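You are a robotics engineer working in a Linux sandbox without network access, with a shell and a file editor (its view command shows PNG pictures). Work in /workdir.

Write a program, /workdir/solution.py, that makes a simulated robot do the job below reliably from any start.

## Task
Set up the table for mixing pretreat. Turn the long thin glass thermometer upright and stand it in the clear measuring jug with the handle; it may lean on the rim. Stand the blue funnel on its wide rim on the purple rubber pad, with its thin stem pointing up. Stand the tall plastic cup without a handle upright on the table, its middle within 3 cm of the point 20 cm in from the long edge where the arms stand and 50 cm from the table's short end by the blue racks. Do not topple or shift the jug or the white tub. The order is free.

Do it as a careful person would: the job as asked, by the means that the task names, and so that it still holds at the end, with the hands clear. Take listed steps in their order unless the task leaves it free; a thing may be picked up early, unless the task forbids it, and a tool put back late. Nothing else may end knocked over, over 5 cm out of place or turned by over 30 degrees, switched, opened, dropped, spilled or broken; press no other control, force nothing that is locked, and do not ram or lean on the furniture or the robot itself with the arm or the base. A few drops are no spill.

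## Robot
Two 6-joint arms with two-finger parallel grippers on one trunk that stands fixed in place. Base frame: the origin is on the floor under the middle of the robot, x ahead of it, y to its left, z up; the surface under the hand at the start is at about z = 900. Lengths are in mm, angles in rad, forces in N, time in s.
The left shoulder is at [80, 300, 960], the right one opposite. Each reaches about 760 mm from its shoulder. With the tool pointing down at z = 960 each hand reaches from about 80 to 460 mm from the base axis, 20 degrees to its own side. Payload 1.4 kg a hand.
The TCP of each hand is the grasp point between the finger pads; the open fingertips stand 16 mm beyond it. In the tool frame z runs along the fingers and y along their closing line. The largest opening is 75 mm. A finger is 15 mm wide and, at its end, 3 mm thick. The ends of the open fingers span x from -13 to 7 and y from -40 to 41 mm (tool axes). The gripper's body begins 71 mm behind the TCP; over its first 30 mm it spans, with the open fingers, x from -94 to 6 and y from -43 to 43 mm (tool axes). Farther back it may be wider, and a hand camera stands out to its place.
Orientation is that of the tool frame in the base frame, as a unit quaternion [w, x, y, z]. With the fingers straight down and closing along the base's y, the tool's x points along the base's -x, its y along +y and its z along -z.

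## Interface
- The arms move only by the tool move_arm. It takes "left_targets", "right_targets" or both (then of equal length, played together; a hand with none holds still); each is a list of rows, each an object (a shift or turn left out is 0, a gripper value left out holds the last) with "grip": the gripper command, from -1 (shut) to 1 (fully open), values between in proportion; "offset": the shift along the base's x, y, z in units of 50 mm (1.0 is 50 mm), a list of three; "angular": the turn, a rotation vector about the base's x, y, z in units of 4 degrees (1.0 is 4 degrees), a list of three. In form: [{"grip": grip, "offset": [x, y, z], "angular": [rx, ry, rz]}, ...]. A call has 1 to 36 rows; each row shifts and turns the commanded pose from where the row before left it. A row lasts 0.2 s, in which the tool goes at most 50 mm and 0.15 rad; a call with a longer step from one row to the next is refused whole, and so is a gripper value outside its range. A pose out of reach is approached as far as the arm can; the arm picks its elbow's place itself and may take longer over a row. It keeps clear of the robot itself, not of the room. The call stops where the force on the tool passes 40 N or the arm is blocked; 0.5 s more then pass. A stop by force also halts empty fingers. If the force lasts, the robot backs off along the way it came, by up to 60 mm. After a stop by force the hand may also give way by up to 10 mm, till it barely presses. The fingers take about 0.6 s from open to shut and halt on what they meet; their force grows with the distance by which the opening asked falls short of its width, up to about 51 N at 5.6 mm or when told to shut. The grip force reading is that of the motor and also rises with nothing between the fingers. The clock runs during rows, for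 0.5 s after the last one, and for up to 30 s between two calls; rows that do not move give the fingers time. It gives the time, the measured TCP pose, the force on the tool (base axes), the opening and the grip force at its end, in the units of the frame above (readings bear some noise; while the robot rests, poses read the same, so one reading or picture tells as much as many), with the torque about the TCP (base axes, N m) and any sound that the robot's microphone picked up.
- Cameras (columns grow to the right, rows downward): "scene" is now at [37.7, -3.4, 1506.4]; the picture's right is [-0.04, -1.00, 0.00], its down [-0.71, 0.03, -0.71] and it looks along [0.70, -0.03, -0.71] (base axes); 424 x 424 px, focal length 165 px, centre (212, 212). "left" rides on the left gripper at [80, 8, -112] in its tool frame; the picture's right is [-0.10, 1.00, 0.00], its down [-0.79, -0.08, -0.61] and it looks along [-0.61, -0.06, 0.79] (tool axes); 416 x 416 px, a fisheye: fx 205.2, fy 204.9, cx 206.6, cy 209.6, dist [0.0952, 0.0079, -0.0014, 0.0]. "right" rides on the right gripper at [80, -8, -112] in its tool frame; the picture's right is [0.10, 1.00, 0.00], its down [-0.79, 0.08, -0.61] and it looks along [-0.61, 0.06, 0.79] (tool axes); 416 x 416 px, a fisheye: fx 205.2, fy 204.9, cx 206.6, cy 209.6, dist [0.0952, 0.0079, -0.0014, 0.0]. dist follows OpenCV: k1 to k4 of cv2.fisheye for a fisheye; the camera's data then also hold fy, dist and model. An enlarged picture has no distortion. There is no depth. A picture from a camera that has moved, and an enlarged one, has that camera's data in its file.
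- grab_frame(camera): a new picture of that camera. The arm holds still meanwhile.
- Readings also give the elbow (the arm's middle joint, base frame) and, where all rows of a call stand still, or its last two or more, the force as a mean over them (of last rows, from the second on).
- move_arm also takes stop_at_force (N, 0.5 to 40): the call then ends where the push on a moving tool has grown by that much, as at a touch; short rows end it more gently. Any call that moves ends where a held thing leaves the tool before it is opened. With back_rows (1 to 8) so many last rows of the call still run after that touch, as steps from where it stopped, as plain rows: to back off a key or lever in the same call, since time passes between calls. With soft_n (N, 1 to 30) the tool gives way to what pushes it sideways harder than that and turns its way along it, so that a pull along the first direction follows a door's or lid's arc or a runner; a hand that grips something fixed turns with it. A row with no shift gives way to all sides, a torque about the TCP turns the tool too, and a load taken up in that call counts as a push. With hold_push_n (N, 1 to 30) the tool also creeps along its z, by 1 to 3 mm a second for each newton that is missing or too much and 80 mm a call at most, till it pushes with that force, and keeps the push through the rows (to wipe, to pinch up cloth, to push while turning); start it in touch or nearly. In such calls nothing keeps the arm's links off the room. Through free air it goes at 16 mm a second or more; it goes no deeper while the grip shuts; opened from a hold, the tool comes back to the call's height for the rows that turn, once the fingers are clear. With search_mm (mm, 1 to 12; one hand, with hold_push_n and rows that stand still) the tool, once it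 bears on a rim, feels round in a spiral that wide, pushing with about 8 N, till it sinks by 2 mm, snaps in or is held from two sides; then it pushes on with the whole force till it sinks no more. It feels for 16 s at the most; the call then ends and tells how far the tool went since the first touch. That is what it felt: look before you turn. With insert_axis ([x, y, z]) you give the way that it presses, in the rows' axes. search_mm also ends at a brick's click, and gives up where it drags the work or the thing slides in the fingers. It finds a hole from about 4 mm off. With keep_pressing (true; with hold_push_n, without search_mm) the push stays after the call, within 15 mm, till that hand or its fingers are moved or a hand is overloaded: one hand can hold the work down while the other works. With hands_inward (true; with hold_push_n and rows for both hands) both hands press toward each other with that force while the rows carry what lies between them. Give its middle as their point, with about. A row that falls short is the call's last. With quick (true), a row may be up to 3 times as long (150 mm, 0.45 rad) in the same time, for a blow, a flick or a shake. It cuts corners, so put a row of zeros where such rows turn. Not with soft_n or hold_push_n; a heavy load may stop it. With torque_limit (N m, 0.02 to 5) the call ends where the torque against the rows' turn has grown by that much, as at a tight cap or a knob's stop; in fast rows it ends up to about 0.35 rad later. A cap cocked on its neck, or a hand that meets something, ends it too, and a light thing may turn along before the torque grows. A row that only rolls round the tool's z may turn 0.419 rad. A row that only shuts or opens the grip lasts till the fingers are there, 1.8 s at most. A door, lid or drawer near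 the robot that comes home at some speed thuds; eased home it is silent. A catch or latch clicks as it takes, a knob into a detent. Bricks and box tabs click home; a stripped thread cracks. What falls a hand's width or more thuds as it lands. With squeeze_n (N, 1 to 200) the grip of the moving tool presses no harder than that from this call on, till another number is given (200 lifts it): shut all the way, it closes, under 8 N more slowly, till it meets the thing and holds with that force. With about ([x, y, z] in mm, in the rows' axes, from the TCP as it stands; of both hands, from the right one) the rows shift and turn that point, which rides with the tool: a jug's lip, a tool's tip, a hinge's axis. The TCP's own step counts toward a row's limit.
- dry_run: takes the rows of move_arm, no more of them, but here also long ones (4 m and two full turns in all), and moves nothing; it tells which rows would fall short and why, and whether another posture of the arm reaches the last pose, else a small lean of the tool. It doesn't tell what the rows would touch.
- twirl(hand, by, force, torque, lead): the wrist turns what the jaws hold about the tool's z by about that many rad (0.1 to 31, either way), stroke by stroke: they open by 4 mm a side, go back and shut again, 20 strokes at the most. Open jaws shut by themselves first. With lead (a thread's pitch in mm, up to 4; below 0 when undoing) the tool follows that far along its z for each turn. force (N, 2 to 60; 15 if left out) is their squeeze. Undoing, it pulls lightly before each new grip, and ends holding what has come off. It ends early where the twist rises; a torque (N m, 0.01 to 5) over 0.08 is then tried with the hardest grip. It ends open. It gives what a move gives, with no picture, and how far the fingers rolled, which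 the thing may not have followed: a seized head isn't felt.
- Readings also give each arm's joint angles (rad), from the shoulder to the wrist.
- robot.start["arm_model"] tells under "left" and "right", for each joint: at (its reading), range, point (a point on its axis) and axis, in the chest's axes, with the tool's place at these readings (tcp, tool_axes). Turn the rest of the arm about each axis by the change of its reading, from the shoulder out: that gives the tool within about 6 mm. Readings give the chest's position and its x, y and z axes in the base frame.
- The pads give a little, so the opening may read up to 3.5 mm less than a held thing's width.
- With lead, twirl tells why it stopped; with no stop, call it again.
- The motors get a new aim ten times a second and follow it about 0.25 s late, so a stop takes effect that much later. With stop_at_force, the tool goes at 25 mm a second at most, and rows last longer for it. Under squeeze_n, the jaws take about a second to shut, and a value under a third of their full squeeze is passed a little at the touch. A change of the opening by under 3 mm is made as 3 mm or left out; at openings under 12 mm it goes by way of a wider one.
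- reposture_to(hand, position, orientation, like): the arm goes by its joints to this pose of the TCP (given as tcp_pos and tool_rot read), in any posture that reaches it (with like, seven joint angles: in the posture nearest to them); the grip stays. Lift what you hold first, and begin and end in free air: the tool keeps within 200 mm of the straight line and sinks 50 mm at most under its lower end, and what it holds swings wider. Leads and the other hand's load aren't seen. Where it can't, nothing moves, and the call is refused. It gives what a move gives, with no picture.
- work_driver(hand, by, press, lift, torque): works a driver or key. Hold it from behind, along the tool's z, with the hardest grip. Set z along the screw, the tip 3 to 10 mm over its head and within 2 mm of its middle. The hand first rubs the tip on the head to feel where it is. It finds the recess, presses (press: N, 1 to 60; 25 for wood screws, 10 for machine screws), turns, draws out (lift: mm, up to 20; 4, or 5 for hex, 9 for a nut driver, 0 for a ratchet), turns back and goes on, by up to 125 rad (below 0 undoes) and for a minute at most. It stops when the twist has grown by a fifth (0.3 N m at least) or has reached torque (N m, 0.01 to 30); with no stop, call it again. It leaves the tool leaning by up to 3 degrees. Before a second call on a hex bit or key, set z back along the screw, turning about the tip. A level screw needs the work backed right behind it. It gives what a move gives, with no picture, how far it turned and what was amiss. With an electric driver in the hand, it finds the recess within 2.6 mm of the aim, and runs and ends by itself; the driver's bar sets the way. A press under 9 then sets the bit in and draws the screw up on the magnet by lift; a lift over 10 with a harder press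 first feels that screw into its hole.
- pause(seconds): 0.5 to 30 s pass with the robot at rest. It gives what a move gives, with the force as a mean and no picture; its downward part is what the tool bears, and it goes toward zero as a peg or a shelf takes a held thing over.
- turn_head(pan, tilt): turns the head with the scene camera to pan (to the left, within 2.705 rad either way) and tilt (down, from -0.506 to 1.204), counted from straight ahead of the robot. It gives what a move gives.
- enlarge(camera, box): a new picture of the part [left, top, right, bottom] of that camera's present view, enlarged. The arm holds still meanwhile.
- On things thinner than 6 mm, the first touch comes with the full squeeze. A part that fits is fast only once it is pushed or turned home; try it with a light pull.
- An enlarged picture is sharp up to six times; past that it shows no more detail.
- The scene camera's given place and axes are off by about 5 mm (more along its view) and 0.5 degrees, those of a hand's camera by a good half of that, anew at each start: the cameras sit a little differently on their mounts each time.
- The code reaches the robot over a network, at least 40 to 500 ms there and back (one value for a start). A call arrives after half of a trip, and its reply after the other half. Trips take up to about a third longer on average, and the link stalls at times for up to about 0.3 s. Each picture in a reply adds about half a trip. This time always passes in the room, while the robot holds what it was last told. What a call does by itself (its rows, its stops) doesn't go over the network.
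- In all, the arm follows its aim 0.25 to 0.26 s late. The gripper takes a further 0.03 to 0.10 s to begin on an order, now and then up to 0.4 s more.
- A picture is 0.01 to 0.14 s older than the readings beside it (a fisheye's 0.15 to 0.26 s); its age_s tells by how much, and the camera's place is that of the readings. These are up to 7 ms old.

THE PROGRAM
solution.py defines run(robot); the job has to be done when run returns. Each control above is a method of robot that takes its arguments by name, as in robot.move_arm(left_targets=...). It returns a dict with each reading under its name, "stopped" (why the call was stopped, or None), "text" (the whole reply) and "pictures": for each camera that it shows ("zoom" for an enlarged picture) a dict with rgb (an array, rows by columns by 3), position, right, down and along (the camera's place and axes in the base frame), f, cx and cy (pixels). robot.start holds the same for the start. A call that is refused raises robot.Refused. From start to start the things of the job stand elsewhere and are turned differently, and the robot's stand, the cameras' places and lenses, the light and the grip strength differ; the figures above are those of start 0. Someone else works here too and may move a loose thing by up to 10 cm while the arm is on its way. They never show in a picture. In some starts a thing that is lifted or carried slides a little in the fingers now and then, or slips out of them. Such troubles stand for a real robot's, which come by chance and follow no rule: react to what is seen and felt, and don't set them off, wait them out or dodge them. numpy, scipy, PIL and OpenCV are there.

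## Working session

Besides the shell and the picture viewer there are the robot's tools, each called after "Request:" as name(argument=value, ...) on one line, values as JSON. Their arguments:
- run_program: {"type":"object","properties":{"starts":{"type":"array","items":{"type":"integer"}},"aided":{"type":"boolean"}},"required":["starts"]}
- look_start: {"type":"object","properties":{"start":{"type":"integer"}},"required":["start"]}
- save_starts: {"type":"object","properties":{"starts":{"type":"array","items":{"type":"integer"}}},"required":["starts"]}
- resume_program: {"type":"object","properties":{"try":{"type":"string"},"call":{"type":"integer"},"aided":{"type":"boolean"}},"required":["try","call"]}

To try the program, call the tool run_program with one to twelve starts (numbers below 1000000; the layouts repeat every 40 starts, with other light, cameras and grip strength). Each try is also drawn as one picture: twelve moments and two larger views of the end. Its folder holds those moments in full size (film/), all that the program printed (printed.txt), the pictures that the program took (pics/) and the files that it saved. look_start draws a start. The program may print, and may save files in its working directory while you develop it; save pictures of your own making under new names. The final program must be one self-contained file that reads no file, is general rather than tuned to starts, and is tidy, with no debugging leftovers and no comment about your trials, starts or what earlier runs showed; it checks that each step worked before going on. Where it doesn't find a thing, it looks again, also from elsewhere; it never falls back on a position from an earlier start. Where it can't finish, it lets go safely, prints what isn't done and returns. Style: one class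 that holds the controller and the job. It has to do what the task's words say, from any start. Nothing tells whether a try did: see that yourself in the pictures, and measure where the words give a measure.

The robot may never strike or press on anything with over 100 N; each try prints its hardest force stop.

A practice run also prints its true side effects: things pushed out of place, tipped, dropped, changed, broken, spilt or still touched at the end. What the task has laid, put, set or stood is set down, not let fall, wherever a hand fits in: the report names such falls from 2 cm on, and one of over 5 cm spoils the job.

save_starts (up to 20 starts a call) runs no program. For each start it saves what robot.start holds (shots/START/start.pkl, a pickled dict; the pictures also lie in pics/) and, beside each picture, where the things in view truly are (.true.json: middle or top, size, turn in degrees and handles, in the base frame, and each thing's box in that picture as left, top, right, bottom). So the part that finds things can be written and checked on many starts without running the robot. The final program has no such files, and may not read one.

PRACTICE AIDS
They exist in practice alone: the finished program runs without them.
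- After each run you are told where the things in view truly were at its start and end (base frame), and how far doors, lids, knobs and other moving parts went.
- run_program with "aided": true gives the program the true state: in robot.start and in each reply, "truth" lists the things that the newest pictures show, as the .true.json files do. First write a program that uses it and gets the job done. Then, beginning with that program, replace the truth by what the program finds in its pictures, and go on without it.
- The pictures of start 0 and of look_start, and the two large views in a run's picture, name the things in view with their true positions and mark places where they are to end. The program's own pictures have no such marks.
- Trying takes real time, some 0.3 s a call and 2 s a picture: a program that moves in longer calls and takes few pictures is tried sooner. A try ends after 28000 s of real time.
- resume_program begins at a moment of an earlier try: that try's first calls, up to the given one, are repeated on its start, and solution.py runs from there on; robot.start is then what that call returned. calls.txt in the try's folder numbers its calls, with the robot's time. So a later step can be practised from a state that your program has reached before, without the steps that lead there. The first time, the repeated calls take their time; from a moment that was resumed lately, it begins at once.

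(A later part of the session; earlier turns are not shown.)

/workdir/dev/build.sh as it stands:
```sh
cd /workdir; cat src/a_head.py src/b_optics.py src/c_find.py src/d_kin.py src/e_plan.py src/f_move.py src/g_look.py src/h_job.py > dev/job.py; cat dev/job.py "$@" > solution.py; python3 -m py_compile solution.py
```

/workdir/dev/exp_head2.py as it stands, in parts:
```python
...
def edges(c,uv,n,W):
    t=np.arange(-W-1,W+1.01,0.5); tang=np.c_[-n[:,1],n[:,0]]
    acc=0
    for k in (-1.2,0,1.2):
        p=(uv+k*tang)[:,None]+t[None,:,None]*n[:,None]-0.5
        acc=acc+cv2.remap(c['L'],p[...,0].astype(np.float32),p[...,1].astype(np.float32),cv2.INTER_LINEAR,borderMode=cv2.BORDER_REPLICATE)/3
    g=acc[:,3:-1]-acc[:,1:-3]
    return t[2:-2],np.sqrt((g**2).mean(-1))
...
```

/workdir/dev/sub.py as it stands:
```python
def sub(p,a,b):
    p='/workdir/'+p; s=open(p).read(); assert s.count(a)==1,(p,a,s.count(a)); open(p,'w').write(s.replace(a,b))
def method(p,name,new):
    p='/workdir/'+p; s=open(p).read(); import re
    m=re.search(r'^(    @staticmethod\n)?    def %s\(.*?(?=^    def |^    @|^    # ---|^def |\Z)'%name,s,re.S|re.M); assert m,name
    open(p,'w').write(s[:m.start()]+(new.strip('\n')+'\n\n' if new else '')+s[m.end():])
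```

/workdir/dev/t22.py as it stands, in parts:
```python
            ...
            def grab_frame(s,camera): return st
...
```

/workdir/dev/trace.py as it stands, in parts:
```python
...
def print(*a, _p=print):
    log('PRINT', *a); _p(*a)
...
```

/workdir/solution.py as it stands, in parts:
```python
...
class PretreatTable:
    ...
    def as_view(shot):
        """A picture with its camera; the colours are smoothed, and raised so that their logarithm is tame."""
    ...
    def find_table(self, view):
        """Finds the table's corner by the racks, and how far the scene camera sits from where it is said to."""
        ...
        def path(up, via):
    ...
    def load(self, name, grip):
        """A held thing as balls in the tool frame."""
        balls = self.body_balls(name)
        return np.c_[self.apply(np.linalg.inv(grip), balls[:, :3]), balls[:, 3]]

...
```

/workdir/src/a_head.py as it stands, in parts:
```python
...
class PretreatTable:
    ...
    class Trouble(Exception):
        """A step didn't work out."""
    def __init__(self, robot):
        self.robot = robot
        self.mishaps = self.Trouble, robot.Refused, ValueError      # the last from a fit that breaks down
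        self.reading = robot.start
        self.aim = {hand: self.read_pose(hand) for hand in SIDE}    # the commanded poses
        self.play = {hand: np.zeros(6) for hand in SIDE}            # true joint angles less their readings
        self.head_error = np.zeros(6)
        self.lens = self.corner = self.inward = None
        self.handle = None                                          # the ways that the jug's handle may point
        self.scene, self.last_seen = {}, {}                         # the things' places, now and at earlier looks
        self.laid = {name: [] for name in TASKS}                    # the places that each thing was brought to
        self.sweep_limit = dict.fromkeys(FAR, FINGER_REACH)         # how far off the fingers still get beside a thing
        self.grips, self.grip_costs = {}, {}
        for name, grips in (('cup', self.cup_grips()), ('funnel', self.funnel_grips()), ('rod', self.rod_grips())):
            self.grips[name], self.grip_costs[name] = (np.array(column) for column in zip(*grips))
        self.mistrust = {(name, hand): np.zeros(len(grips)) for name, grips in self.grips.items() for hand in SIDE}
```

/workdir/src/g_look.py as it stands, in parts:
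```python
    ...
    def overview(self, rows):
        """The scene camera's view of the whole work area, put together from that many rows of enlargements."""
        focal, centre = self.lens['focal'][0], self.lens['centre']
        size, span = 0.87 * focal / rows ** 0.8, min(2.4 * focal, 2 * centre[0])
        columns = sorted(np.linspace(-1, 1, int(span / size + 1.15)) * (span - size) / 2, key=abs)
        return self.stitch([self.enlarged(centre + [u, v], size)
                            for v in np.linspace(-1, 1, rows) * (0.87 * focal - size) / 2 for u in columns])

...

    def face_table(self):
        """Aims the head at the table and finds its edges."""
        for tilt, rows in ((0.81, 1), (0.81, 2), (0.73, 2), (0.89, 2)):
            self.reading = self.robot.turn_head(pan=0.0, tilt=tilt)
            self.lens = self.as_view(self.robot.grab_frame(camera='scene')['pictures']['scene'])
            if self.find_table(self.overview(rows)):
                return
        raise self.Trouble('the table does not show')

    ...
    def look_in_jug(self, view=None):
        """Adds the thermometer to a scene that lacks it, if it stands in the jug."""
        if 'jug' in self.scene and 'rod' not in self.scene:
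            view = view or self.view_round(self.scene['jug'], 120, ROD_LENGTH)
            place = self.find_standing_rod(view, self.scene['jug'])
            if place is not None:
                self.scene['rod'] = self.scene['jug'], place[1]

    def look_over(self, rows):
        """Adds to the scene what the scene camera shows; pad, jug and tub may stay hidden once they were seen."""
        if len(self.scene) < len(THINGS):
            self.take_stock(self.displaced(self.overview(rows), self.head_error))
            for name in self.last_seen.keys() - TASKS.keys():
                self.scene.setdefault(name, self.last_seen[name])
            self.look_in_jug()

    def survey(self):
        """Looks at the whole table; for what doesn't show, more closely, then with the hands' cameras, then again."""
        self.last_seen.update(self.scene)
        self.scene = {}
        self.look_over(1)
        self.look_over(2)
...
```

View /workdir/runs/040_start2002/film.png

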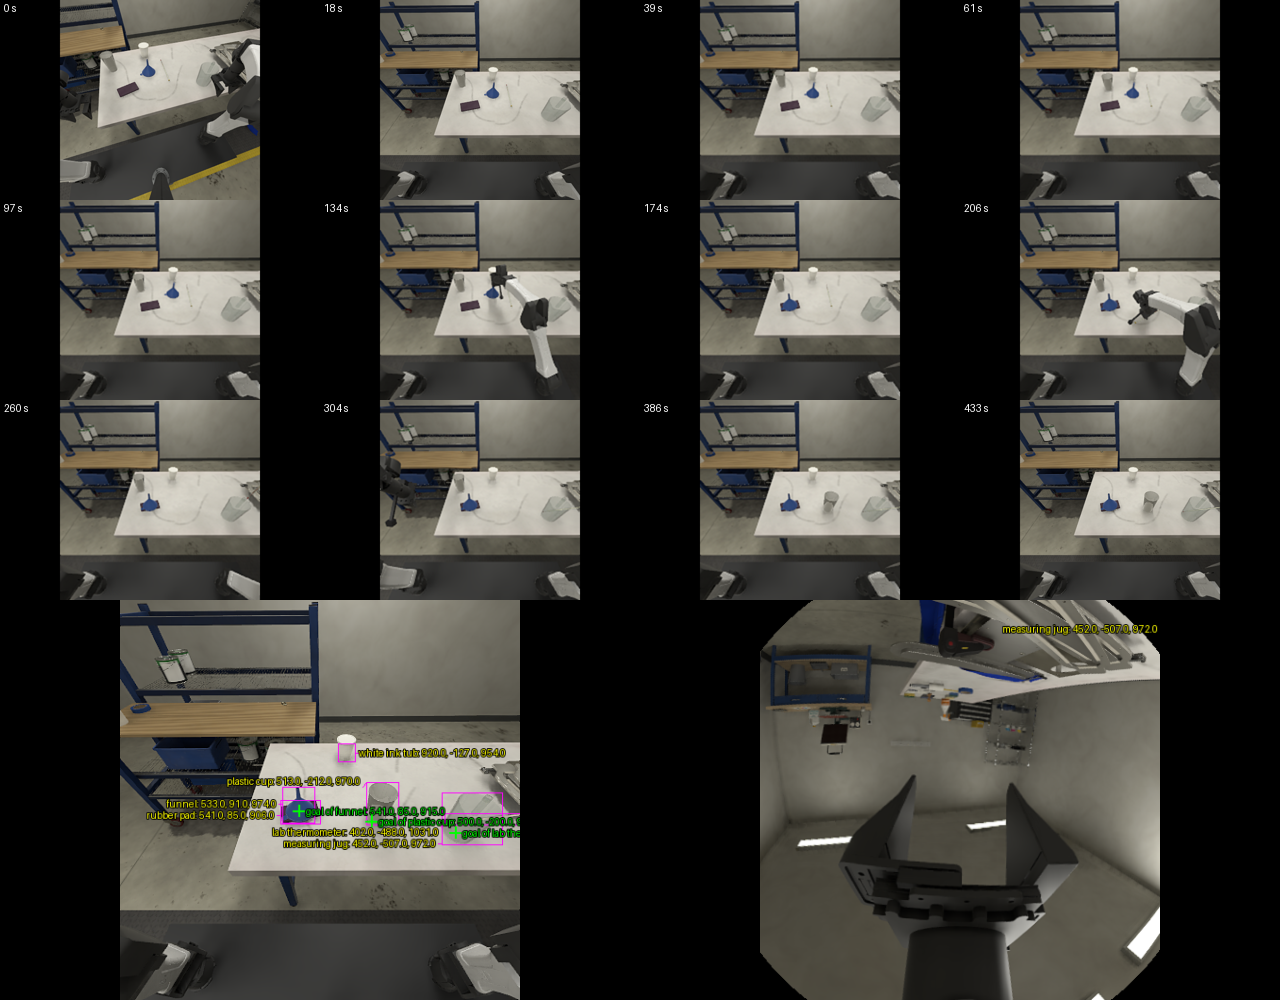

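```bash
cd /workdir && cp solution.py clean_040.py && cp -r src src_bak_040 && ls runs/040_start2002/pics | grep png | tail -40 | tr '\n' ' '; tail -75 runs/040_start2002/calls.txt | cut -c1-90 | awk '{printf "%s | ", $0} END {print ""}' | cut -c1-3500
```

```text
206_zoom.png 207_zoom.png 208_zoom.png 209_zoom.png 210_zoom.png 214_left.png 217_left.png 223_left.png 225_left.png 236_zoom.png 237_zoom.png 238_zoom.png 239_zoom.png 240_zoom.png 241_zoom.png 242_zoom.png 243_zoom.png 244_zoom.png 245_zoom.png 246_zoom.png 247_zoom.png 248_zoom.png 249_zoom.png 250_zoom.png 252_left.png 254_left.png 256_left.png 261_right.png 263_right.png 266_zoom.png 267_zoom.png 268_zoom.png 269_zoom.png 270_zoom.png 271_zoom.png 272_zoom.png 273_zoom.png 274_zoom.png 275_zoom.png 277_zoom.png 167 334.6 s move_arm | 168 335.5 s reposture_to | 169 335.8 s enlarge | 170 336.2 s enlarge | 171 336.5 s enlarge | 172 336.9 s enlarge | 173 337.3 s enlarge | 174 337.6 s enlarge | 175 338.0 s enlarge | 176 338.3 s enlarge | 177 338.7 s enlarge | 178 339.1 s enlarge | 179 340.2 s enlarge | 180 341.8 s move_arm | 181 347.2 s move_arm | 182 347.5 s grab_frame | 183 350.5 s move_arm | 184 351.6 s move_arm | 185 351.9 s grab_frame | 186 354.0 s move_arm | 187 357.2 s move_arm | 188 358.9 s move_arm | 189 360.1 s move_arm | 190 360.3 s grab_frame | 191 367.1 s move_arm | 192 367.3 s grab_frame | 193 370.0 s move_arm | 194 371.8 s move_arm | 195 373.2 s move_arm | 196 374.1 s move_arm | 197 375.5 s move_arm | 198 377.2 s move_arm | 199 378.2 s move_arm | 200 385.6 s move_arm | 201 386.6 s reposture_to | 202 386.9 s enlarge | 203 387.2 s enlarge | 204 387.6 s enlarge | 205 389.4 s enlarge | 206 389.8 s enlarge | 207 390.1 s enlarge | 208 390.5 s enlarge | 209 390.8 s enlarge | 210 391.2 s enlarge | 211 391.8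 s enlarge | 212 392.1 s enlarge | 213 392.4 s enlarge | 214 392.8 s enlarge | 215 393.1 s enlarge | 216 394.2 s enlarge | 217 397.9 s move_arm | 218 398.1 s grab_frame | 219 400.7 s move_arm | 220 401.0 s grab_frame | 221 404.0 s move_arm | 222 404.2 s grab_frame | 223 410.4 s move_arm | 224 411.3 s reposture_to | 225 416.9 s move_arm | 226 417.1 s grab_frame | 227 419.9 s move_arm | 228 420.2 s grab_frame | 229 427.5 s move_arm | 230 428.5 s reposture_to | 231 428.7 s enlarge | 232 429.1 s enlarge | 233 429.5 s enlarge | 234 429.9 s enlarge | 235 430.2 s enlarge | 236 430.6 s enlarge | 237 430.9 s enlarge | 238 431.3 s enlarge | 239 431.6 s enlarge | 240 432.0 s enlarge | 241 432.9 s enlarge | 
```

```bash
cd /workdir && python3 - <<'EOF'
import cv2,numpy as np
P='runs/040_start2002/pics/'
I=[cv2.resize(cv2.imread(P+n),(640,640),interpolation=cv2.INTER_CUBIC) for n in ('277_zoom.png','250_zoom.png','261_right.png','263_right.png')]
cv2.imwrite('m.png',np.vstack([np.hstack(I[:2]),np.hstack(I[2:])]))
EOF
cat runs/040_start2002/pics/277_zoom.json
```

```text
{"position": [36.7, -0.1, 1504.6], "right": [-0.0012, -1.0, 0.0], "down": [-0.7233, 0.0008, -0.6905], "along": [0.6905, -0.0008, -0.7233], "f": 482.8, "cx": -72.6, "cy": 208.5, "age_s": 0.043}
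```

View /workdir/m.png

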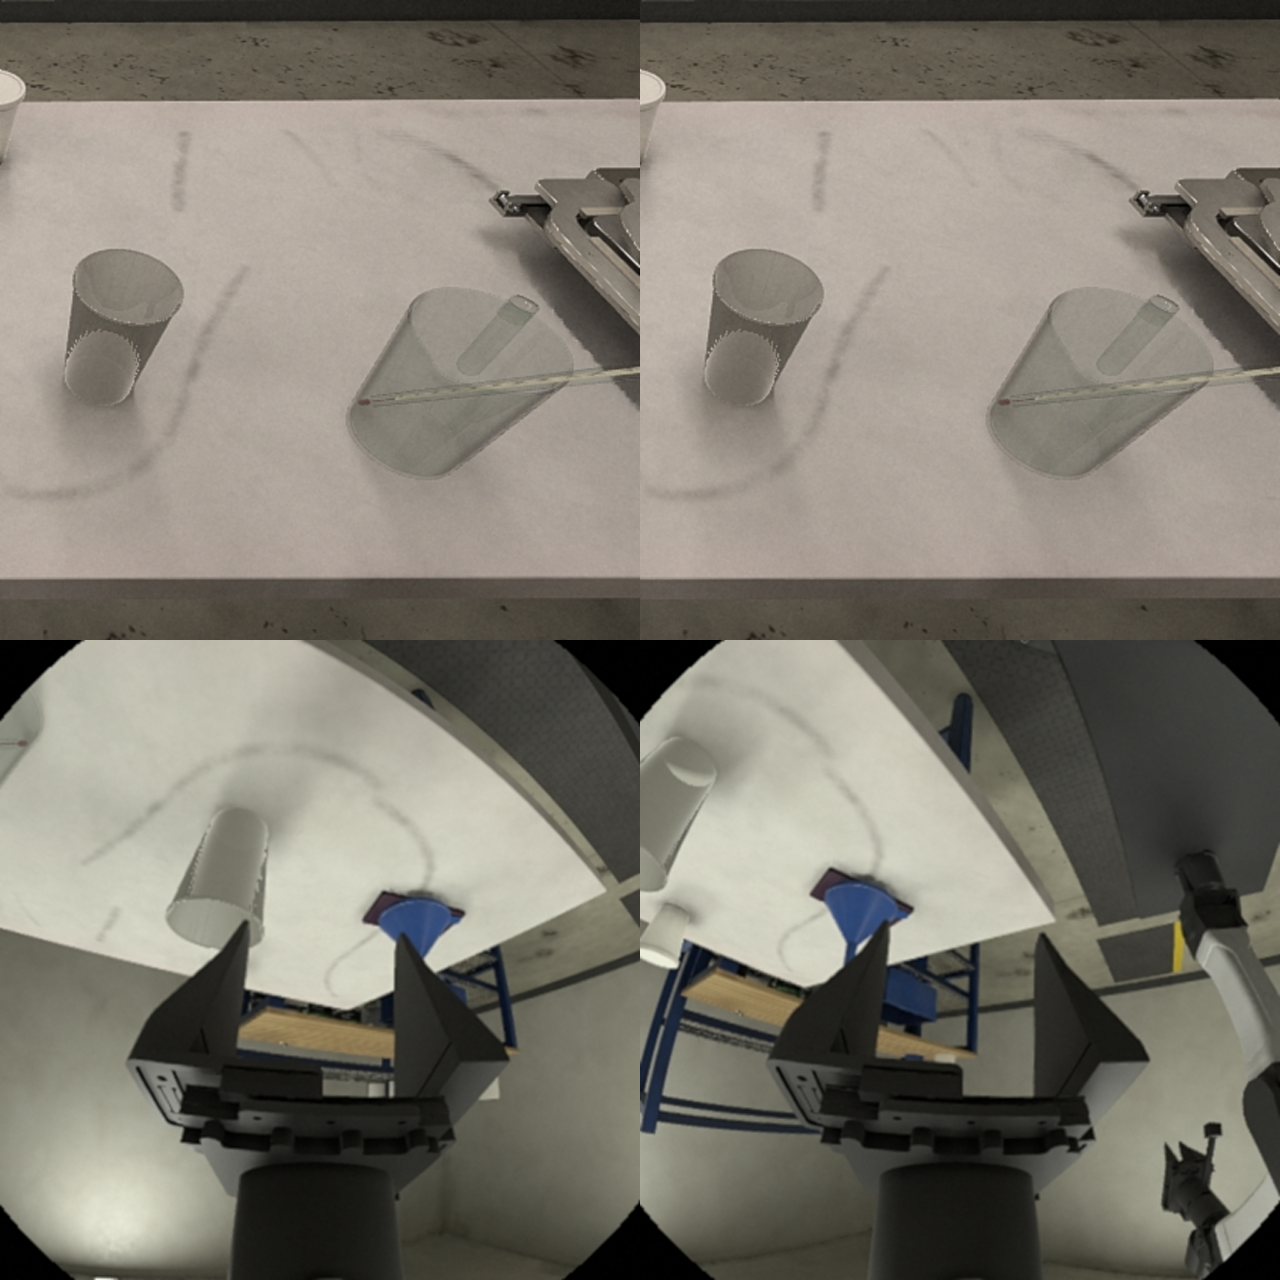

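```bash
cd /workdir && python3 - <<'EOF'
import sys; sys.path.insert(0,'dev')
from sub import *
sub('src/a_head.py',"self.lens = self.corner = self.inward = None","self.head_tilt = self.lens = self.corner = self.inward = None")
method('src/g_look.py','face_table','''    def aim_head(self, pan):
        self.reading = self.robot.turn_head(pan=float(pan), tilt=self.head_tilt)
        self.lens = self.as_view(self.robot.grab_frame(camera='scene')['pictures']['scene'])

    def face_table(self):
        """Aims the head at the table and finds its edges."""
        for tilt, rows in ((0.81, 1), (0.81, 2), (0.73, 2), (0.89, 2)):
            self.head_tilt = tilt
            self.aim_head(0)
            if self.find_table(self.overview(rows)):
                return
        raise self.Trouble('the table does not show')
''')
sub('src/g_look.py',"""            self.look_in_jug()

""","""            self.look_in_jug()
            if 'jug' in self.scene and 'rod' not in self.scene:
                self.aim_head(0.6 * np.arctan2(self.scene['jug'][1], self.scene['jug'][0]))
                self.look_in_jug()
                self.aim_head(0)

""")
EOF
sh dev/build.sh dev/trace.py; grep -n "def look_over" -A16 solution.py
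```

```text
1452:    def look_over(self, rows):
1453-        """Adds to the scene what the scene camera shows; pad, jug and tub may stay hidden once they were seen."""
1454-        if len(self.scene) < len(THINGS):
1455-            self.take_stock(self.displaced(self.overview(rows), self.head_error))
1456-            for name in self.last_seen.keys() - TASKS.keys():
1457-                self.scene.setdefault(name, self.last_seen[name])
1458-            self.look_in_jug()
1459-            if 'jug' in self.scene and 'rod' not in self.scene:
1460-                self.aim_head(0.6 * np.arctan2(self.scene['jug'][1], self.scene['jug'][0]))
1461-                self.look_in_jug()
1462-                self.aim_head(0)
1463-
1464-    def survey(self):
1465-        """Looks at the whole table; for what doesn't show, more closely, then with the hands' cameras, then again."""
1466-        self.last_seen.update(self.scene)
1467-        self.scene = {}
1468-        self.look_over(1)
```

Request:
resume_program(try="runs/040_start2002", call=168, aided=true)

```text
start 2002: the program ran to its end; ended at 436 s after 62 calls; force stops 0; side effects: none; picture: runs/041_start2002/film.png
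truly, at the start (base frame, mm): lab thermometer middle [666.0, -251.0, 905.0], turned 178.0 degrees; measuring jug middle [452.0, -507.0, 972.0], turned -53.0 degrees; funnel middle [681.0, -100.0, 962.0], turned 97.0 degrees; rubber pad middle [541.0, 85.0, 906.0], turned 104.0 degrees; plastic cup middle [815.0, 185.0, 970.0], turned 56.0 degrees; white table far end top [680.0, -220.0, 900.0], turned 0.0 degrees; white ink tub middle [920.0, -127.0, 954.0], turned 86.0 degrees; sleeve hoop middle [427.0, -804.0, 989.0], turned -16.0 degrees; sleeve hoop middle [443.0, -810.0, 974.0], turned 0.0 degrees
truly, at the end (base frame, mm): lab thermometer middle [402.0, -488.0, 1031.0], turned -165.0 degrees; measuring jug middle [452.0, -507.0, 972.0], turned -53.0 degrees; funnel middle [533.0, 91.0, 974.0], turned 122.0 degrees; rubber pad middle [541.0, 85.0, 906.0], turned 104.0 degrees; plastic cup middle [507.0, -215.0, 970.0], turned -36.0 degrees; white table far end top [680.0, -220.0, 900.0], turned 0.0 degrees; white ink tub middle [920.0, -127.0, 954.0], turned 86.0 degrees
The table is set.
```

```bash
cd /workdir && cat dev/build.sh && sh dev/build.sh && awk 'length>120' solution.py | head; wc -l solution.py; diff clean_040.py solution.py; ls runs | tail -5
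```

```text
cd /workdir; cat src/a_head.py src/b_optics.py src/c_find.py src/d_kin.py src/e_plan.py src/f_move.py src/g_look.py src/h_job.py > dev/job.py; cat dev/job.py "$@" > solution.py; python3 -m py_compile solution.py
1831 solution.py
93c93
<         self.lens = self.corner = self.inward = None
---
>         self.head_tilt = self.lens = self.corner = self.inward = None
1382a1383,1386
>     def aim_head(self, pan):
>         self.reading = self.robot.turn_head(pan=float(pan), tilt=self.head_tilt)
>         self.lens = self.as_view(self.robot.grab_frame(camera='scene')['pictures']['scene'])
> 
1386,1387c1390,1391
<             self.reading = self.robot.turn_head(pan=0.0, tilt=tilt)
<             self.lens = self.as_view(self.robot.grab_frame(camera='scene')['pictures']['scene'])
---
>             self.head_tilt = tilt
>             self.aim_head(0)
1454a1459,1462
>             if 'jug' in self.scene and 'rod' not in self.scene:
>                 self.aim_head(0.6 * np.arctan2(self.scene['jug'][1], self.scene['jug'][0]))
>                 self.look_in_jug()
>                 self.aim_head(0)
040_start2008
040_start2009
040_start2010
040_start2011
041_start2002
```

```bash
cd /workdir && ls runs/041_start2002 && sed -n 1,80p runs/041_start2002/log.txt | cut -c1-220; cat runs/041_start2002/printed.txt | tail
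```

```text
calls.txt
film
film.png
joints.pkl
log.txt
pics
printed.txt
solution.py
states.pkl
views.pkl
#13 355s   gauge left [-0.5  2.5 -2.8  1.3  0.7  4.4] [95. 97. 79.]
#17 365s   gauge right [ 0.2 -3.8  3.7 -1.5  0.1  1.4] [96. 79. 88.]
#28 378s SURVEY {'pad': [536, 83, 912, -24, 97, 0], 'funnel': [536, 81, 912], 'cup': [750, 186, 900], 'jug': [440, -497, 900], 'tub': [919, -129, 900], 'rod': [440, -497, 900, -55, 1, 84]} ['funnel', 'rod']
#28 378s MAKE cup left cost 5.5 tilt 22 [  0.2  47.3 139.9] to [ 497.4 -203.3  900. ]
#31 386s   sight [-0.5  0.9 -1.5  0.6  0.1  5.7] [-2.5  0.3] [70. 87. 48.] tcp moves [-3.9  3.7  9.3] TRUE [752.0, 188.0, 970.0] y20.0 t0 z[900.0, 1040.0]
#32 389s     settle [ 726.3  230.7 1073.1] err [-1.1  0.3  0.6] calls 1
#33 389s   sight [-0.5  1.  -1.6  0.8  0.1  5.5] [0.8 1.3] [69. 97. 49.] tcp moves [-0.3 -0.1 -0.6] TRUE [752.0, 188.0, 970.0] y20.0 t0 z[900.0, 1040.0]
#38 396s     settle [ 739.9  233.9 1039.9] err [-1.4 -1.1  1.1] calls 5
#39 399s   shut w 3.7 24.2
#41 402s     settle [ 728.   235.  1069.9] err [-2.4  0.1  1.9] calls 2
#42 402s   held [ 0  4 -3  0 -1 54] [ 0  4 -3  0 -1 54] True foot [733.5 190.2 928.4] tilt 1 w 3.7 TRUE [736.0, 190.0, 995.0] y19.0 t1 z[924.0, 1067.0]
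#44 409s   held [-3 -1 -1  1  0 54] [-2 -1 -1 -1  0 44] True foot [ 486.  -189.6  926.9] tilt 2 w 3.7 TRUE [494.0, -193.0, 995.0] y-36.0 t1 z[924.0, 1067.0]
#45 412s     settle [ 529.4 -174.1 1059.3] err [-0.5  1.4  0.8] calls 1
#47 415s     touch True [ 529.4 -174.1 1045.3] err [ 2.5 -1.   2.4] calls 2
#51 420s     settle [ 524.1 -164.9 1081.8] err [ 0.5  0.2 -0.5] calls 2
#62 436s SURVEY {'pad': [536, 83, 912, -24, 97, 0], 'funnel': [536, 81, 912], 'cup': [505, -217, 900], 'jug': [440, -497, 900], 'tub': [919, -129, 900], 'rod': [440, -497, 900, -55, 1, 84]} ['cup', 'funnel', 'rod']
PRINT The table is set.
The table is set.
```

Request:
run_program(starts=[2012,2013,2014,2015,2016,2017,2018,2019,2020,2021,2022,2023], aided=false)

```text
start 2012: the program ran to its end; ended at 328 s after 156 calls; force stops 0; side effects: none; picture: runs/042_start2012/film.png
truly, at the start (base frame, mm): lab thermometer middle [422.0, -136.0, 905.0], turned -40.0 degrees; measuring jug middle [415.0, -332.0, 972.0], turned -178.0 degrees; funnel middle [721.0, -90.0, 962.0], turned -22.0 degrees; rubber pad middle [381.0, 121.0, 906.0], turned 3.0 degrees; plastic cup middle [620.0, 261.0, 970.0], turned -94.0 degrees; white table far end top [680.0, -20.0, 900.0], turned 0.0 degrees; white ink tub middle [815.0, 134.0, 954.0], turned -163.0 degrees; sleeve hoop middle [427.0, -604.0, 989.0], turned -16.0 degrees; sleeve hoop middle [443.0, -610.0, 974.0], turned 0.0 degrees; bar clamp middle [322.0, -804.0, 791.0], turned 0.0 degrees; sleeve platen middle [473.0, -809.0, 941.0], turned 0.0 degrees
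truly, at the end (base frame, mm): lab thermometer middle [394.0, -370.0, 1053.0], turned -124.0 degrees; measuring jug middle [415.0, -333.0, 972.0], turned -179.0 degrees; funnel middle [389.0, 126.0, 974.0], turned 8.0 degrees; rubber pad middle [381.0, 121.0, 906.0], turned 3.0 degrees; plastic cup middle [503.0, -16.0, 970.0], turned -122.0 degrees; white ink tub middle [815.0, 134.0, 954.0], turned -163.0 degrees; sleeve hoop middle [427.0, -604.0, 989.0], turned -16.0 degrees; bar clamp middle [322.0, -804.0, 791.0], turned 0.0 degrees; sleeve hoop middle [443.0, -610.0, 974.0], turned 0.0 degrees
Moving the funnel: the right arm stopped: stopped in row 7 (right hand): the held thing left the tool; the commanded pose is now the measured one
The table is set.

start 2013: the program ran to its end; ended at 366 s after 166 calls; force stops 0; side effects: none; picture: runs/042_start2013/film.png
truly, at the start (base frame, mm): lab thermometer middle [532.0, -48.0, 905.0], turned -99.0 degrees; measuring jug middle [392.0, -288.0, 972.0], turned -65.0 degrees; funnel middle [670.0, 63.0, 962.0], turned 118.0 degrees; rubber pad middle [469.0, 284.0, 906.0], turned -12.0 degrees; plastic cup middle [718.0, 253.0, 970.0], turned -66.0 degrees; white table far end top [680.0, -20.0, 900.0], turned 0.0 degrees; white ink tub middle [860.0, 177.0, 954.0], turned -11.0 degrees; sleeve hoop middle [427.0, -604.0, 989.0], turned -16.0 degrees; sleeve hoop middle [443.0, -610.0, 974.0], turned 0.0 degrees; bar clamp middle [322.0, -804.0, 791.0], turned 0.0 degrees; sleeve platen middle [473.0, -809.0, 941.0], turned 0.0 degrees
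truly, at the end (base frame, mm): lab thermometer middle [334.0, -275.0, 1053.0], turned -174.0 degrees; measuring jug middle [392.0, -288.0, 972.0], turned -65.0 degrees; funnel middle [450.0, 287.0, 974.0], turned 133.0 degrees; rubber pad middle [469.0, 284.0, 906.0], turned -12.0 degrees; plastic cup middle [498.0, -5.0, 970.0], turned -106.0 degrees; white ink tub middle [860.0, 177.0, 954.0], turned -11.0 degrees; sleeve hoop middle [427.0, -604.0, 989.0], turned -16.0 degrees; bar clamp middle [322.0, -804.0, 791.0], turned 0.0 degrees; sleeve hoop middle [443.0, -610.0, 974.0], turned 0.0 degrees
truly, parts that move: second cuff lock turns from 0 (shut) to 100 (open) degrees: -1 at the start, -1 to -1 on the way, -1 at the end
Moving the rod: the right arm stopped: stopped in row 9 (right hand): the held thing left the tool; the commanded pose is now the measured one
The table is set.

start 2014: the program ran to its end; ended at 250 s after 135 calls; force stops 0; side effects: none; picture: runs/042_start2014/film.png
truly, at the start (base frame, mm): lab thermometer middle [345.0, -148.0, 905.0], turned -109.0 degrees; measuring jug middle [491.0, -447.0, 972.0], turned 162.0 degrees; funnel middle [729.0, -138.0, 962.0], turned -30.0 degrees; rubber pad middle [476.0, 43.0, 906.0], turned 86.0 degrees; plastic cup middle [684.0, 185.0, 970.0], turned -180.0 degrees; white table far end top [680.0, -120.0, 900.0], turned 0.0 degrees; white ink tub middle [838.0, 19.0, 954.0], turned -173.0 degrees; sleeve hoop middle [427.0, -704.0, 989.0], turned -16.0 degrees; sleeve hoop middle [443.0, -710.0, 974.0], turned 0.0 degrees; bar clamp middle [322.0, -904.0, 791.0], turned 0.0 degrees
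truly, at the end (base frame, mm): lab thermometer middle [465.0, -418.0, 1053.0], turned 154.0 degrees; measuring jug middle [491.0, -447.0, 972.0], turned 162.0 degrees; funnel middle [485.0, 52.0, 974.0], turned -7.0 degrees; rubber pad middle [476.0, 43.0, 906.0], turned 86.0 degrees; plastic cup middle [489.0, -104.0, 970.0], turned 151.0 degrees; white table far end top [680.0, -120.0, 900.0], turned 0.0 degrees; white ink tub middle [838.0, 19.0, 954.0], turned -173.0 degrees; sleeve hoop middle [427.0, -704.0, 989.0], turned -16.0 degrees; sleeve hoop middle [443.0, -710.0, 974.0], turned 0.0 degrees
truly, parts that move: second cuff lock turns from 0 (shut) to 100 (open) degrees: -1 at the start, -1 to -1 on the way, -1 at the end
Moving the funnel: the right arm stopped: stopped in row 4 (right hand): the held thing left the tool; the commanded pose is now the measured one
The table is set.

start 2015: the program ran to its end; ended at 337 s after 178 calls; force stops 0; side effects: none; picture: runs/042_start2015/film.png
truly, at the start (base frame, mm): lab thermometer middle [469.0, 17.0, 905.0], turned -121.0 degrees; measuring jug middle [655.0, -335.0, 972.0], turned 70.0 degrees; funnel middle [788.0, -82.0, 962.0], turned 58.0 degrees; rubber pad middle [579.0, 265.0, 906.0], turned 39.0 degrees; plastic cup middle [746.0, 116.0, 970.0], turned 175.0 degrees; white table far end top [680.0, -120.0, 900.0], turned 0.0 degrees; white ink tub middle [1025.0, -9.0, 954.0], turned 68.0 degrees; sleeve hoop middle [427.0, -704.0, 989.0], turned -16.0 degrees; sleeve hoop middle [443.0, -710.0, 974.0], turned 0.0 degrees; bar clamp middle [322.0, -904.0, 791.0], turned 0.0 degrees
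truly, at the end (base frame, mm): lab thermometer middle [611.0, -314.0, 1053.0], turned 138.0 degrees; measuring jug middle [655.0, -335.0, 972.0], turned 70.0 degrees; funnel middle [578.0, 267.0, 974.0], turned 103.0 degrees; rubber pad middle [579.0, 265.0, 906.0], turned 39.0 degrees; plastic cup middle [509.0, -103.0, 970.0], turned 142.0 degrees; white table far end top [680.0, -120.0, 900.0], turned 0.0 degrees; white ink tub middle [1025.0, -9.0, 954.0], turned 68.0 degrees; sleeve hoop middle [427.0, -704.0, 989.0], turned -16.0 degrees; sleeve hoop middle [443.0, -710.0, 974.0], turned 0.0 degrees
truly, parts that move: second cuff lock turns from 0 (shut) to 100 (open) degrees: -1 at the start, -1 to -1 on the way, -1 at the end
Drawing the cup nearer: the left hand does not see the cup where it was
The table is set.

start 2016: the program ran to its end; ended at 358 s after 195 calls; force stops 0; side effects: none; picture: runs/042_start2016/film.png
truly, at the start (base frame, mm): lab thermometer middle [464.0, -49.0, 905.0], turned -117.0 degrees; measuring jug middle [450.0, -296.0, 972.0], turned -180.0 degrees; funnel middle [653.0, 25.0, 962.0], turned -43.0 degrees; rubber pad middle [605.0, 318.0, 906.0], turned -25.0 degrees; plastic cup middle [797.0, 249.0, 970.0], turned 58.0 degrees; white table far end top [730.0, 30.0, 900.0], turned 0.0 degrees; white ink tub middle [869.0, 26.0, 954.0], turned 74.0 degrees; sleeve hoop middle [477.0, -554.0, 989.0], turned -16.0 degrees; sleeve hoop middle [493.0, -560.0, 974.0], turned 0.0 degrees; bar clamp middle [372.0, -754.0, 791.0], turned 0.0 degrees; clamp jaw middle [309.0, -754.0, 774.0], slid to 0.5 (shut 0.0, open -105.0); clamp trigger middle [237.0, -754.0, 691.0], turned to -0.0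 degrees (shut 0.0, open 24.0); sleeve platen middle [523.0, -759.0, 941.0], turned 0.0 degrees
truly, at the end (base frame, mm): lab thermometer middle [413.0, -297.0, 1053.0], turned -178.0 degrees; measuring jug middle [450.0, -296.0, 972.0], turned -180.0 degrees; funnel middle [613.0, 310.0, 974.0], turned -18.0 degrees; rubber pad middle [605.0, 318.0, 906.0], turned -25.0 degrees; plastic cup middle [550.0, 42.0, 970.0], turned 117.0 degrees; white table far end top [730.0, 30.0, 900.0], turned 0.0 degrees; white ink tub middle [869.0, 26.0, 954.0], turned 74.0 degrees; bar clamp middle [372.0, -754.0, 791.0], turned 0.0 degrees
truly, parts that move: clamp jaw slides from 0 (shut) to -105 (open) mm: 0.5 at the start, 0.5 to 0.5 on the way, 0.5 at the end; clamp trigger turns from 0 (shut) to 24 (open) degrees: -0 at the start, -0 to -0 on the way, -0 at the end
The table is set.

start 2017: the program ran to its end; ended at 470 s after 223 calls; force stops 0; side effects: none; picture: runs/042_start2017/film.png
truly, at the start (base frame, mm): lab thermometer middle [507.0, -211.0, 905.0], turned 78.0 degrees; measuring jug middle [693.0, -313.0, 972.0], turned 112.0 degrees; funnel middle [710.0, -85.0, 962.0], turned 41.0 degrees; rubber pad middle [640.0, 201.0, 906.0], turned -94.0 degrees; plastic cup middle [797.0, 100.0, 970.0], turned 0.0 degrees; white table far end top [730.0, -170.0, 900.0], turned 0.0 degrees; white ink tub middle [1040.0, -100.0, 954.0], turned -23.0 degrees
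truly, at the end (base frame, mm): lab thermometer middle [647.0, -328.0, 1053.0], turned -172.0 degrees; measuring jug middle [693.0, -313.0, 972.0], turned 113.0 degrees; funnel middle [642.0, 205.0, 974.0], turned 66.0 degrees; rubber pad middle [640.0, 201.0, 906.0], turned -94.0 degrees; plastic cup middle [562.0, -156.0, 970.0], turned -61.0 degrees; white table far end top [730.0, -170.0, 900.0], turned 0.0 degrees; white ink tub middle [1040.0, -100.0, 954.0], turned -23.0 degrees
Drawing the cup nearer: the left hand does not see the cup where it was
The table is set.

start 2018: the program ran to its end; ended at 294 s after 150 calls; force stops 0; side effects: none; picture: runs/042_start2018/film.png
truly, at the start (base frame, mm): lab thermometer middle [420.0, -6.0, 905.0], turned 32.0 degrees; measuring jug middle [437.0, -333.0, 972.0], turned 174.0 degrees; funnel middle [667.0, -29.0, 962.0], turned 85.0 degrees; rubber pad middle [436.0, 292.0, 906.0], turned 65.0 degrees; plastic cup middle [628.0, 327.0, 970.0], turned 3.0 degrees; white table far end top [680.0, -20.0, 900.0], turned 0.0 degrees; white ink tub middle [729.0, 126.0, 954.0], turned 112.0 degrees; sleeve hoop middle [427.0, -604.0, 989.0], turned -16.0 degrees; sleeve hoop middle [443.0, -610.0, 974.0], turned 0.0 degrees; bar clamp middle [322.0, -804.0, 791.0], turned 0.0 degrees; sleeve platen middle [473.0, -809.0, 941.0], turned 0.0 degrees; clamp jaw middle [259.0, -804.0, 774.0], slid to 0.5 (shut 0.0, open -105.0)
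truly, at the end (base frame, mm): lab thermometer middle [416.0, -298.0, 1053.0], turned 127.0 degrees; measuring jug middle [438.0, -333.0, 972.0], turned 174.0 degrees; funnel middle [420.0, 300.0, 974.0], turned 123.0 degrees; rubber pad middle [436.0, 292.0, 906.0], turned 65.0 degrees; plastic cup middle [487.0, 1.0, 970.0], turned -34.0 degrees; white table far end top [680.0, -20.0, 900.0], turned 0.0 degrees; white ink tub middle [729.0, 126.0, 954.0], turned 112.0 degrees; sleeve hoop middle [427.0, -604.0, 989.0], turned -16.0 degrees; bar clamp middle [322.0, -804.0, 791.0], turned 0.0 degrees; sleeve hoop middle [443.0, -610.0, 974.0], turned 0.0 degrees
truly, parts that move: clamp jaw slides from 0 (shut) to -105 (open) mm: 0.5 at the start, 0.5 to 0.5 on the way, 0.5 at the end
Moving the funnel: the left hand does not see the funnel where it was
The table is set.

start 2019: the program ran to its end; ended at 286 s after 158 calls; force stops 0; side effects: none; picture: runs/042_start2019/film.png
truly, at the start (base frame, mm): lab thermometer middle [474.0, -21.0, 905.0], turned 128.0 degrees; measuring jug middle [509.0, -260.0, 972.0], turned -157.0 degrees; funnel middle [705.0, -36.0, 962.0], turned 38.0 degrees; rubber pad middle [527.0, 326.0, 906.0], turned -84.0 degrees; plastic cup middle [780.0, 225.0, 970.0], turned 175.0 degrees; white table far end top [780.0, -20.0, 900.0], turned 0.0 degrees; white ink tub middle [937.0, 76.0, 954.0], turned 176.0 degrees; sleeve hoop middle [527.0, -604.0, 989.0], turned -16.0 degrees
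truly, at the end (base frame, mm): lab thermometer middle [485.0, -291.0, 1053.0], turned -134.0 degrees; measuring jug middle [509.0, -260.0, 972.0], turned -157.0 degrees; funnel middle [524.0, 336.0, 974.0], turned 74.0 degrees; rubber pad middle [527.0, 326.0, 906.0], turned -84.0 degrees; plastic cup middle [596.0, -11.0, 970.0], turned 161.0 degrees; white ink tub middle [937.0, 76.0, 954.0], turned 176.0 degrees
The table is set.

start 2020: the program ran to its end; ended at 255 s after 145 calls; force stops 0; side effects: none; picture: runs/042_start2020/film.png
truly, at the start (base frame, mm): lab thermometer middle [470.0, -44.0, 905.0], turned 115.0 degrees; measuring jug middle [505.0, -457.0, 972.0], turned -134.0 degrees; funnel middle [647.0, -135.0, 962.0], turned -86.0 degrees; rubber pad middle [430.0, 204.0, 906.0], turned -112.0 degrees; plastic cup middle [714.0, 119.0, 970.0], turned -5.0 degrees; white table far end top [730.0, -170.0, 900.0], turned 0.0 degrees; white ink tub middle [886.0, 42.0, 954.0], turned 163.0 degrees
truly, at the end (base frame, mm): lab thermometer middle [463.0, -449.0, 1053.0], turned -172.0 degrees; measuring jug middle [505.0, -457.0, 972.0], turned -134.0 degrees; funnel middle [435.0, 197.0, 974.0], turned -49.0 degrees; rubber pad middle [430.0, 204.0, 906.0], turned -112.0 degrees; plastic cup middle [555.0, -160.0, 970.0], turned -21.0 degrees; white table far end top [730.0, -170.0, 900.0], turned 0.0 degrees; white ink tub middle [886.0, 42.0, 954.0], turned 163.0 degrees
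Moving the rod: the right arm stopped: stopped in row 5 (right hand): the held thing left the tool; the commanded pose is now the measured one
The table is set.

start 2021: the program ran to its end; ended at 199 s after 115 calls; force stops 0; side effects: none; picture: runs/042_start2021/film.png
truly, at the start (base frame, mm): lab thermometer middle [442.0, -6.0, 905.0], turned 20.0 degrees; measuring jug middle [460.0, -264.0, 972.0], turned -32.0 degrees; funnel middle [605.0, 178.0, 962.0], turned 132.0 degrees; rubber pad middle [428.0, 306.0, 906.0], turned 85.0 degrees; plastic cup middle [689.0, 353.0, 970.0], turned 137.0 degrees; white table far end top [680.0, -70.0, 900.0], turned 0.0 degrees; white ink tub middle [776.0, 71.0, 954.0], turned -90.0 degrees; sleeve hoop middle [427.0, -654.0, 989.0], turned -16.0 degrees; sleeve hoop middle [443.0, -660.0, 974.0], turned 0.0 degrees; bar clamp middle [322.0, -854.0, 791.0], turned 0.0 degrees
truly, at the end (base frame, mm): lab thermometer middle [410.0, -215.0, 1052.0], turned 131.0 degrees; measuring jug middle [460.0, -264.0, 972.0], turned -31.0 degrees; funnel middle [425.0, 307.0, 974.0], turned 148.0 degrees; rubber pad middle [428.0, 306.0, 906.0], turned 85.0 degrees; plastic cup middle [510.0, -48.0, 970.0], turned 92.0 degrees; white table far end top [680.0, -70.0, 900.0], turned 0.0 degrees; white ink tub middle [776.0, 71.0, 954.0], turned -90.0 degrees; sleeve hoop middle [427.0, -654.0, 989.0], turned -16.0 degrees; sleeve hoop middle [443.0, -660.0, 974.0], turned 0.0 degrees; bar clamp middle [322.0, -854.0, 791.0], turned 0.0 degrees
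The table is set.

start 2022: the program ran to its end; ended at 428 s after 219 calls; force stops 0; side effects: none; picture: runs/042_start2022/film.png
truly, at the start (base frame, mm): lab thermometer middle [477.0, -67.0, 905.0], turned -118.0 degrees; measuring jug middle [547.0, -429.0, 972.0], turned -144.0 degrees; funnel middle [802.0, -131.0, 962.0], turned 79.0 degrees; rubber pad middle [477.0, 209.0, 906.0], turned -57.0 degrees; plastic cup middle [827.0, 170.0, 970.0], turned 42.0 degrees; white table far end top [780.0, -220.0, 900.0], turned 0.0 degrees; white ink tub middle [977.0, 41.0, 954.0], turned 60.0 degrees
truly, at the end (base frame, mm): lab thermometer middle [508.0, -419.0, 1053.0], turned -175.0 degrees; measuring jug middle [547.0, -429.0, 972.0], turned -144.0 degrees; funnel middle [469.0, 213.0, 974.0], turned 124.0 degrees; rubber pad middle [477.0, 209.0, 906.0], turned -57.0 degrees; plastic cup middle [599.0, -200.0, 970.0], turned 2.0 degrees; white ink tub middle [977.0, 41.0, 954.0], turned 60.0 degrees
The table is set.

start 2023: the program ran to its end; ended at 430 s after 226 calls; force stops 0; side effects: none; picture: runs/042_start2023/film.png
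truly, at the start (base frame, mm): lab thermometer middle [437.0, -204.0, 905.0], turned -132.0 degrees; measuring jug middle [501.0, -494.0, 972.0], turned -5.0 degrees; funnel middle [830.0, -271.0, 962.0], turned 62.0 degrees; rubber pad middle [516.0, 132.0, 906.0], turned -90.0 degrees; plastic cup middle [796.0, 115.0, 970.0], turned 32.0 degrees; white table far end top [680.0, -220.0, 900.0], turned 0.0 degrees; white ink tub middle [1006.0, -31.0, 954.0], turned 98.0 degrees; sleeve hoop middle [427.0, -804.0, 989.0], turned -16.0 degrees; sleeve hoop middle [443.0, -810.0, 974.0], turned 0.0 degrees
truly, at the end (base frame, mm): lab thermometer middle [448.0, -457.0, 1053.0], turned 141.0 degrees; measuring jug middle [501.0, -494.0, 972.0], turned -5.0 degrees; funnel middle [512.0, 123.0, 974.0], turned 137.0 degrees; rubber pad middle [516.0, 132.0, 906.0], turned -90.0 degrees; plastic cup middle [514.0, -205.0, 970.0], turned -4.0 degrees; white table far end top [680.0, -220.0, 900.0], turned 0.0 degrees; white ink tub middle [1006.0, -31.0, 954.0], turned 98.0 degrees; sleeve hoop middle [427.0, -804.0, 989.0], turned -16.0 degrees
truly, parts that move: second cuff lock turns from 0 (shut) to 100 (open) degrees: -1 at the start, -1 to -1 on the way, -1 at the end
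Drawing the cup nearer: the left hand does not see the cup where it was
Moving the rod: the right arm stopped: stopped in row 15 (right hand): the held thing left the tool; the commanded pose is now the measured one
The table is set.
```

```bash
cd /workdir && cp solution.py clean_042.py && rm -rf src_bak_042 && cp -r src src_bak_042 && python3 - <<'E'
import numpy as np, json, glob
rows={2012:((680,-20),(503,-16),(389,126),(381,121)),2013:((680,-20),(498,-5),(450,287),(469,284)),2014:((680,-120),(489,-104),(485,52),(476,43)),
2015:((680,-120),(509,-103),(578,267),(579,265)),2016:((730,30),(550,42),(613,310),(605,318)),2017:((730,-170),(562,-156),(642,205),(640,201)),
2018:((680,-20),(487,1),(420,300),(436,292)),2019:((780,-20),(596,-11),(524,336),(527,326)),2020:((730,-170),(555,-160),(435,197),(430,204)),
2021:((680,-70),(510,-48),(425,307),(428,306)),2022:((780,-220),(599,-200),(469,213),(477,209)),2023:((680,-220),(514,-205),(512,123),(516,132))}
for k,(t,c,f,p) in rows.items():
    print(k,'cup',round(np.hypot(t[0]-180-c[0],t[1]+20-c[1])),'funnel',round(np.hypot(f[0]-p[0],f[1]-p[1])))
f=sorted(glob.glob('shots/*/pics/*scene*.true.json'))[0]
d=json.load(open(f))
for t in (d if isinstance(d,list) else d.get('things',d)):
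    print(t)
E
```

```text
2012 cup 16 funnel 9
2013 cup 5 funnel 19
2014 cup 12 funnel 13
2015 cup 9 funnel 2
2016 cup 8 funnel 11
2017 cup 13 funnel 4
2018 cup 13 funnel 18
2019 cup 12 funnel 10
2020 cup 11 funnel 9
2021 cup 10 funnel 3
2022 cup 1 funnel 9
2023 cup 15 funnel 10
{'name': 'lab thermometer', 'centre': [449.0, -94.0, 905.0], 'size': [300.0, 11.0, 11.0], 'yaw': -45.0, 'tilt': 0, 'foot_top_z': [900.0, 911.0], 'box': [205, 222, 247, 264]}
{'name': 'measuring jug', 'centre': [621.0, -336.0, 972.0], 'size': [173.0, 120.0, 145.0], 'yaw': -3.0, 'tilt': 0, 'foot_top_z': [900.0, 1045.0], 'handles': [[701.0, -340.0, 980.0]], 'box': [262, 181, 295, 221]}
{'name': 'funnel', 'centre': [686.0, -15.0, 962.0], 'size': [135.0, 115.0, 125.0], 'yaw': -116.0, 'tilt': 0, 'foot_top_z': [900.0, 1025.0], 'box': [196, 185, 221, 212]}
{'name': 'rubber pad', 'centre': [500.0, 301.0, 906.0], 'size': [150.0, 85.0, 12.0], 'yaw': 146.0, 'tilt': 0, 'foot_top_z': [900.0, 912.0], 'box': [128, 219, 158, 250]}
{'name': 'plastic cup', 'centre': [677.0, 376.0, 970.0], 'size': [98.0, 96.0, 140.0], 'yaw': -126.0, 'tilt': 0, 'foot_top_z': [900.0, 1040.0], 'box': [114, 180, 141, 212]}
{'name': 'white table far end', 'top': [680.0, -20.0, 900.0], 'size': [680.0, 840.0], 'yaw': 0.0}
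{'name': 'white ink tub', 'centre': [963.0, 170.0, 954.0], 'size': [88.0, 88.0, 107.0], 'yaw': -148.0, 'tilt': 0, 'foot_top_z': [900.0, 1007.0], 'box': [171, 164, 184, 179]}
{'name': 'sleeve hoop', 'centre': [427.0, -604.0, 989.0], 'size': [630.0, 150.0, 12.0], 'yaw': -16.0, 'tilt': 0, 'foot_top_z': [983.0, 994.0], 'box': [324, 183, 402, 302]}
{'name': 'sleeve hoop', 'centre': [443.0, -610.0, 974.0], 'size': [630.0, 150.0, 12.0], 'yaw': 0.0, 'tilt': 0, 'foot_top_z': [968.0, 979.0], 'box': [310, 183, 409, 287]}
{'name': 'bar clamp', 'centre': [322.0, -804.0, 791.0], 'size': [154.0, 54.0, 502.0], 'yaw': 0.0, 'tilt': 0, 'foot_top_z': [540.0, 1042.0], 'box': [359, 234, 410, 307]}
{'name': 'sleeve platen', 'centre': [473.0, -809.0, 941.0], 'size': [690.0, 564.0, 83.0], 'yaw': 0.0, 'tilt': 0, 'foot_top_z': [900.0, 983.0], 'box': [301, 180, 413, 289]}
```

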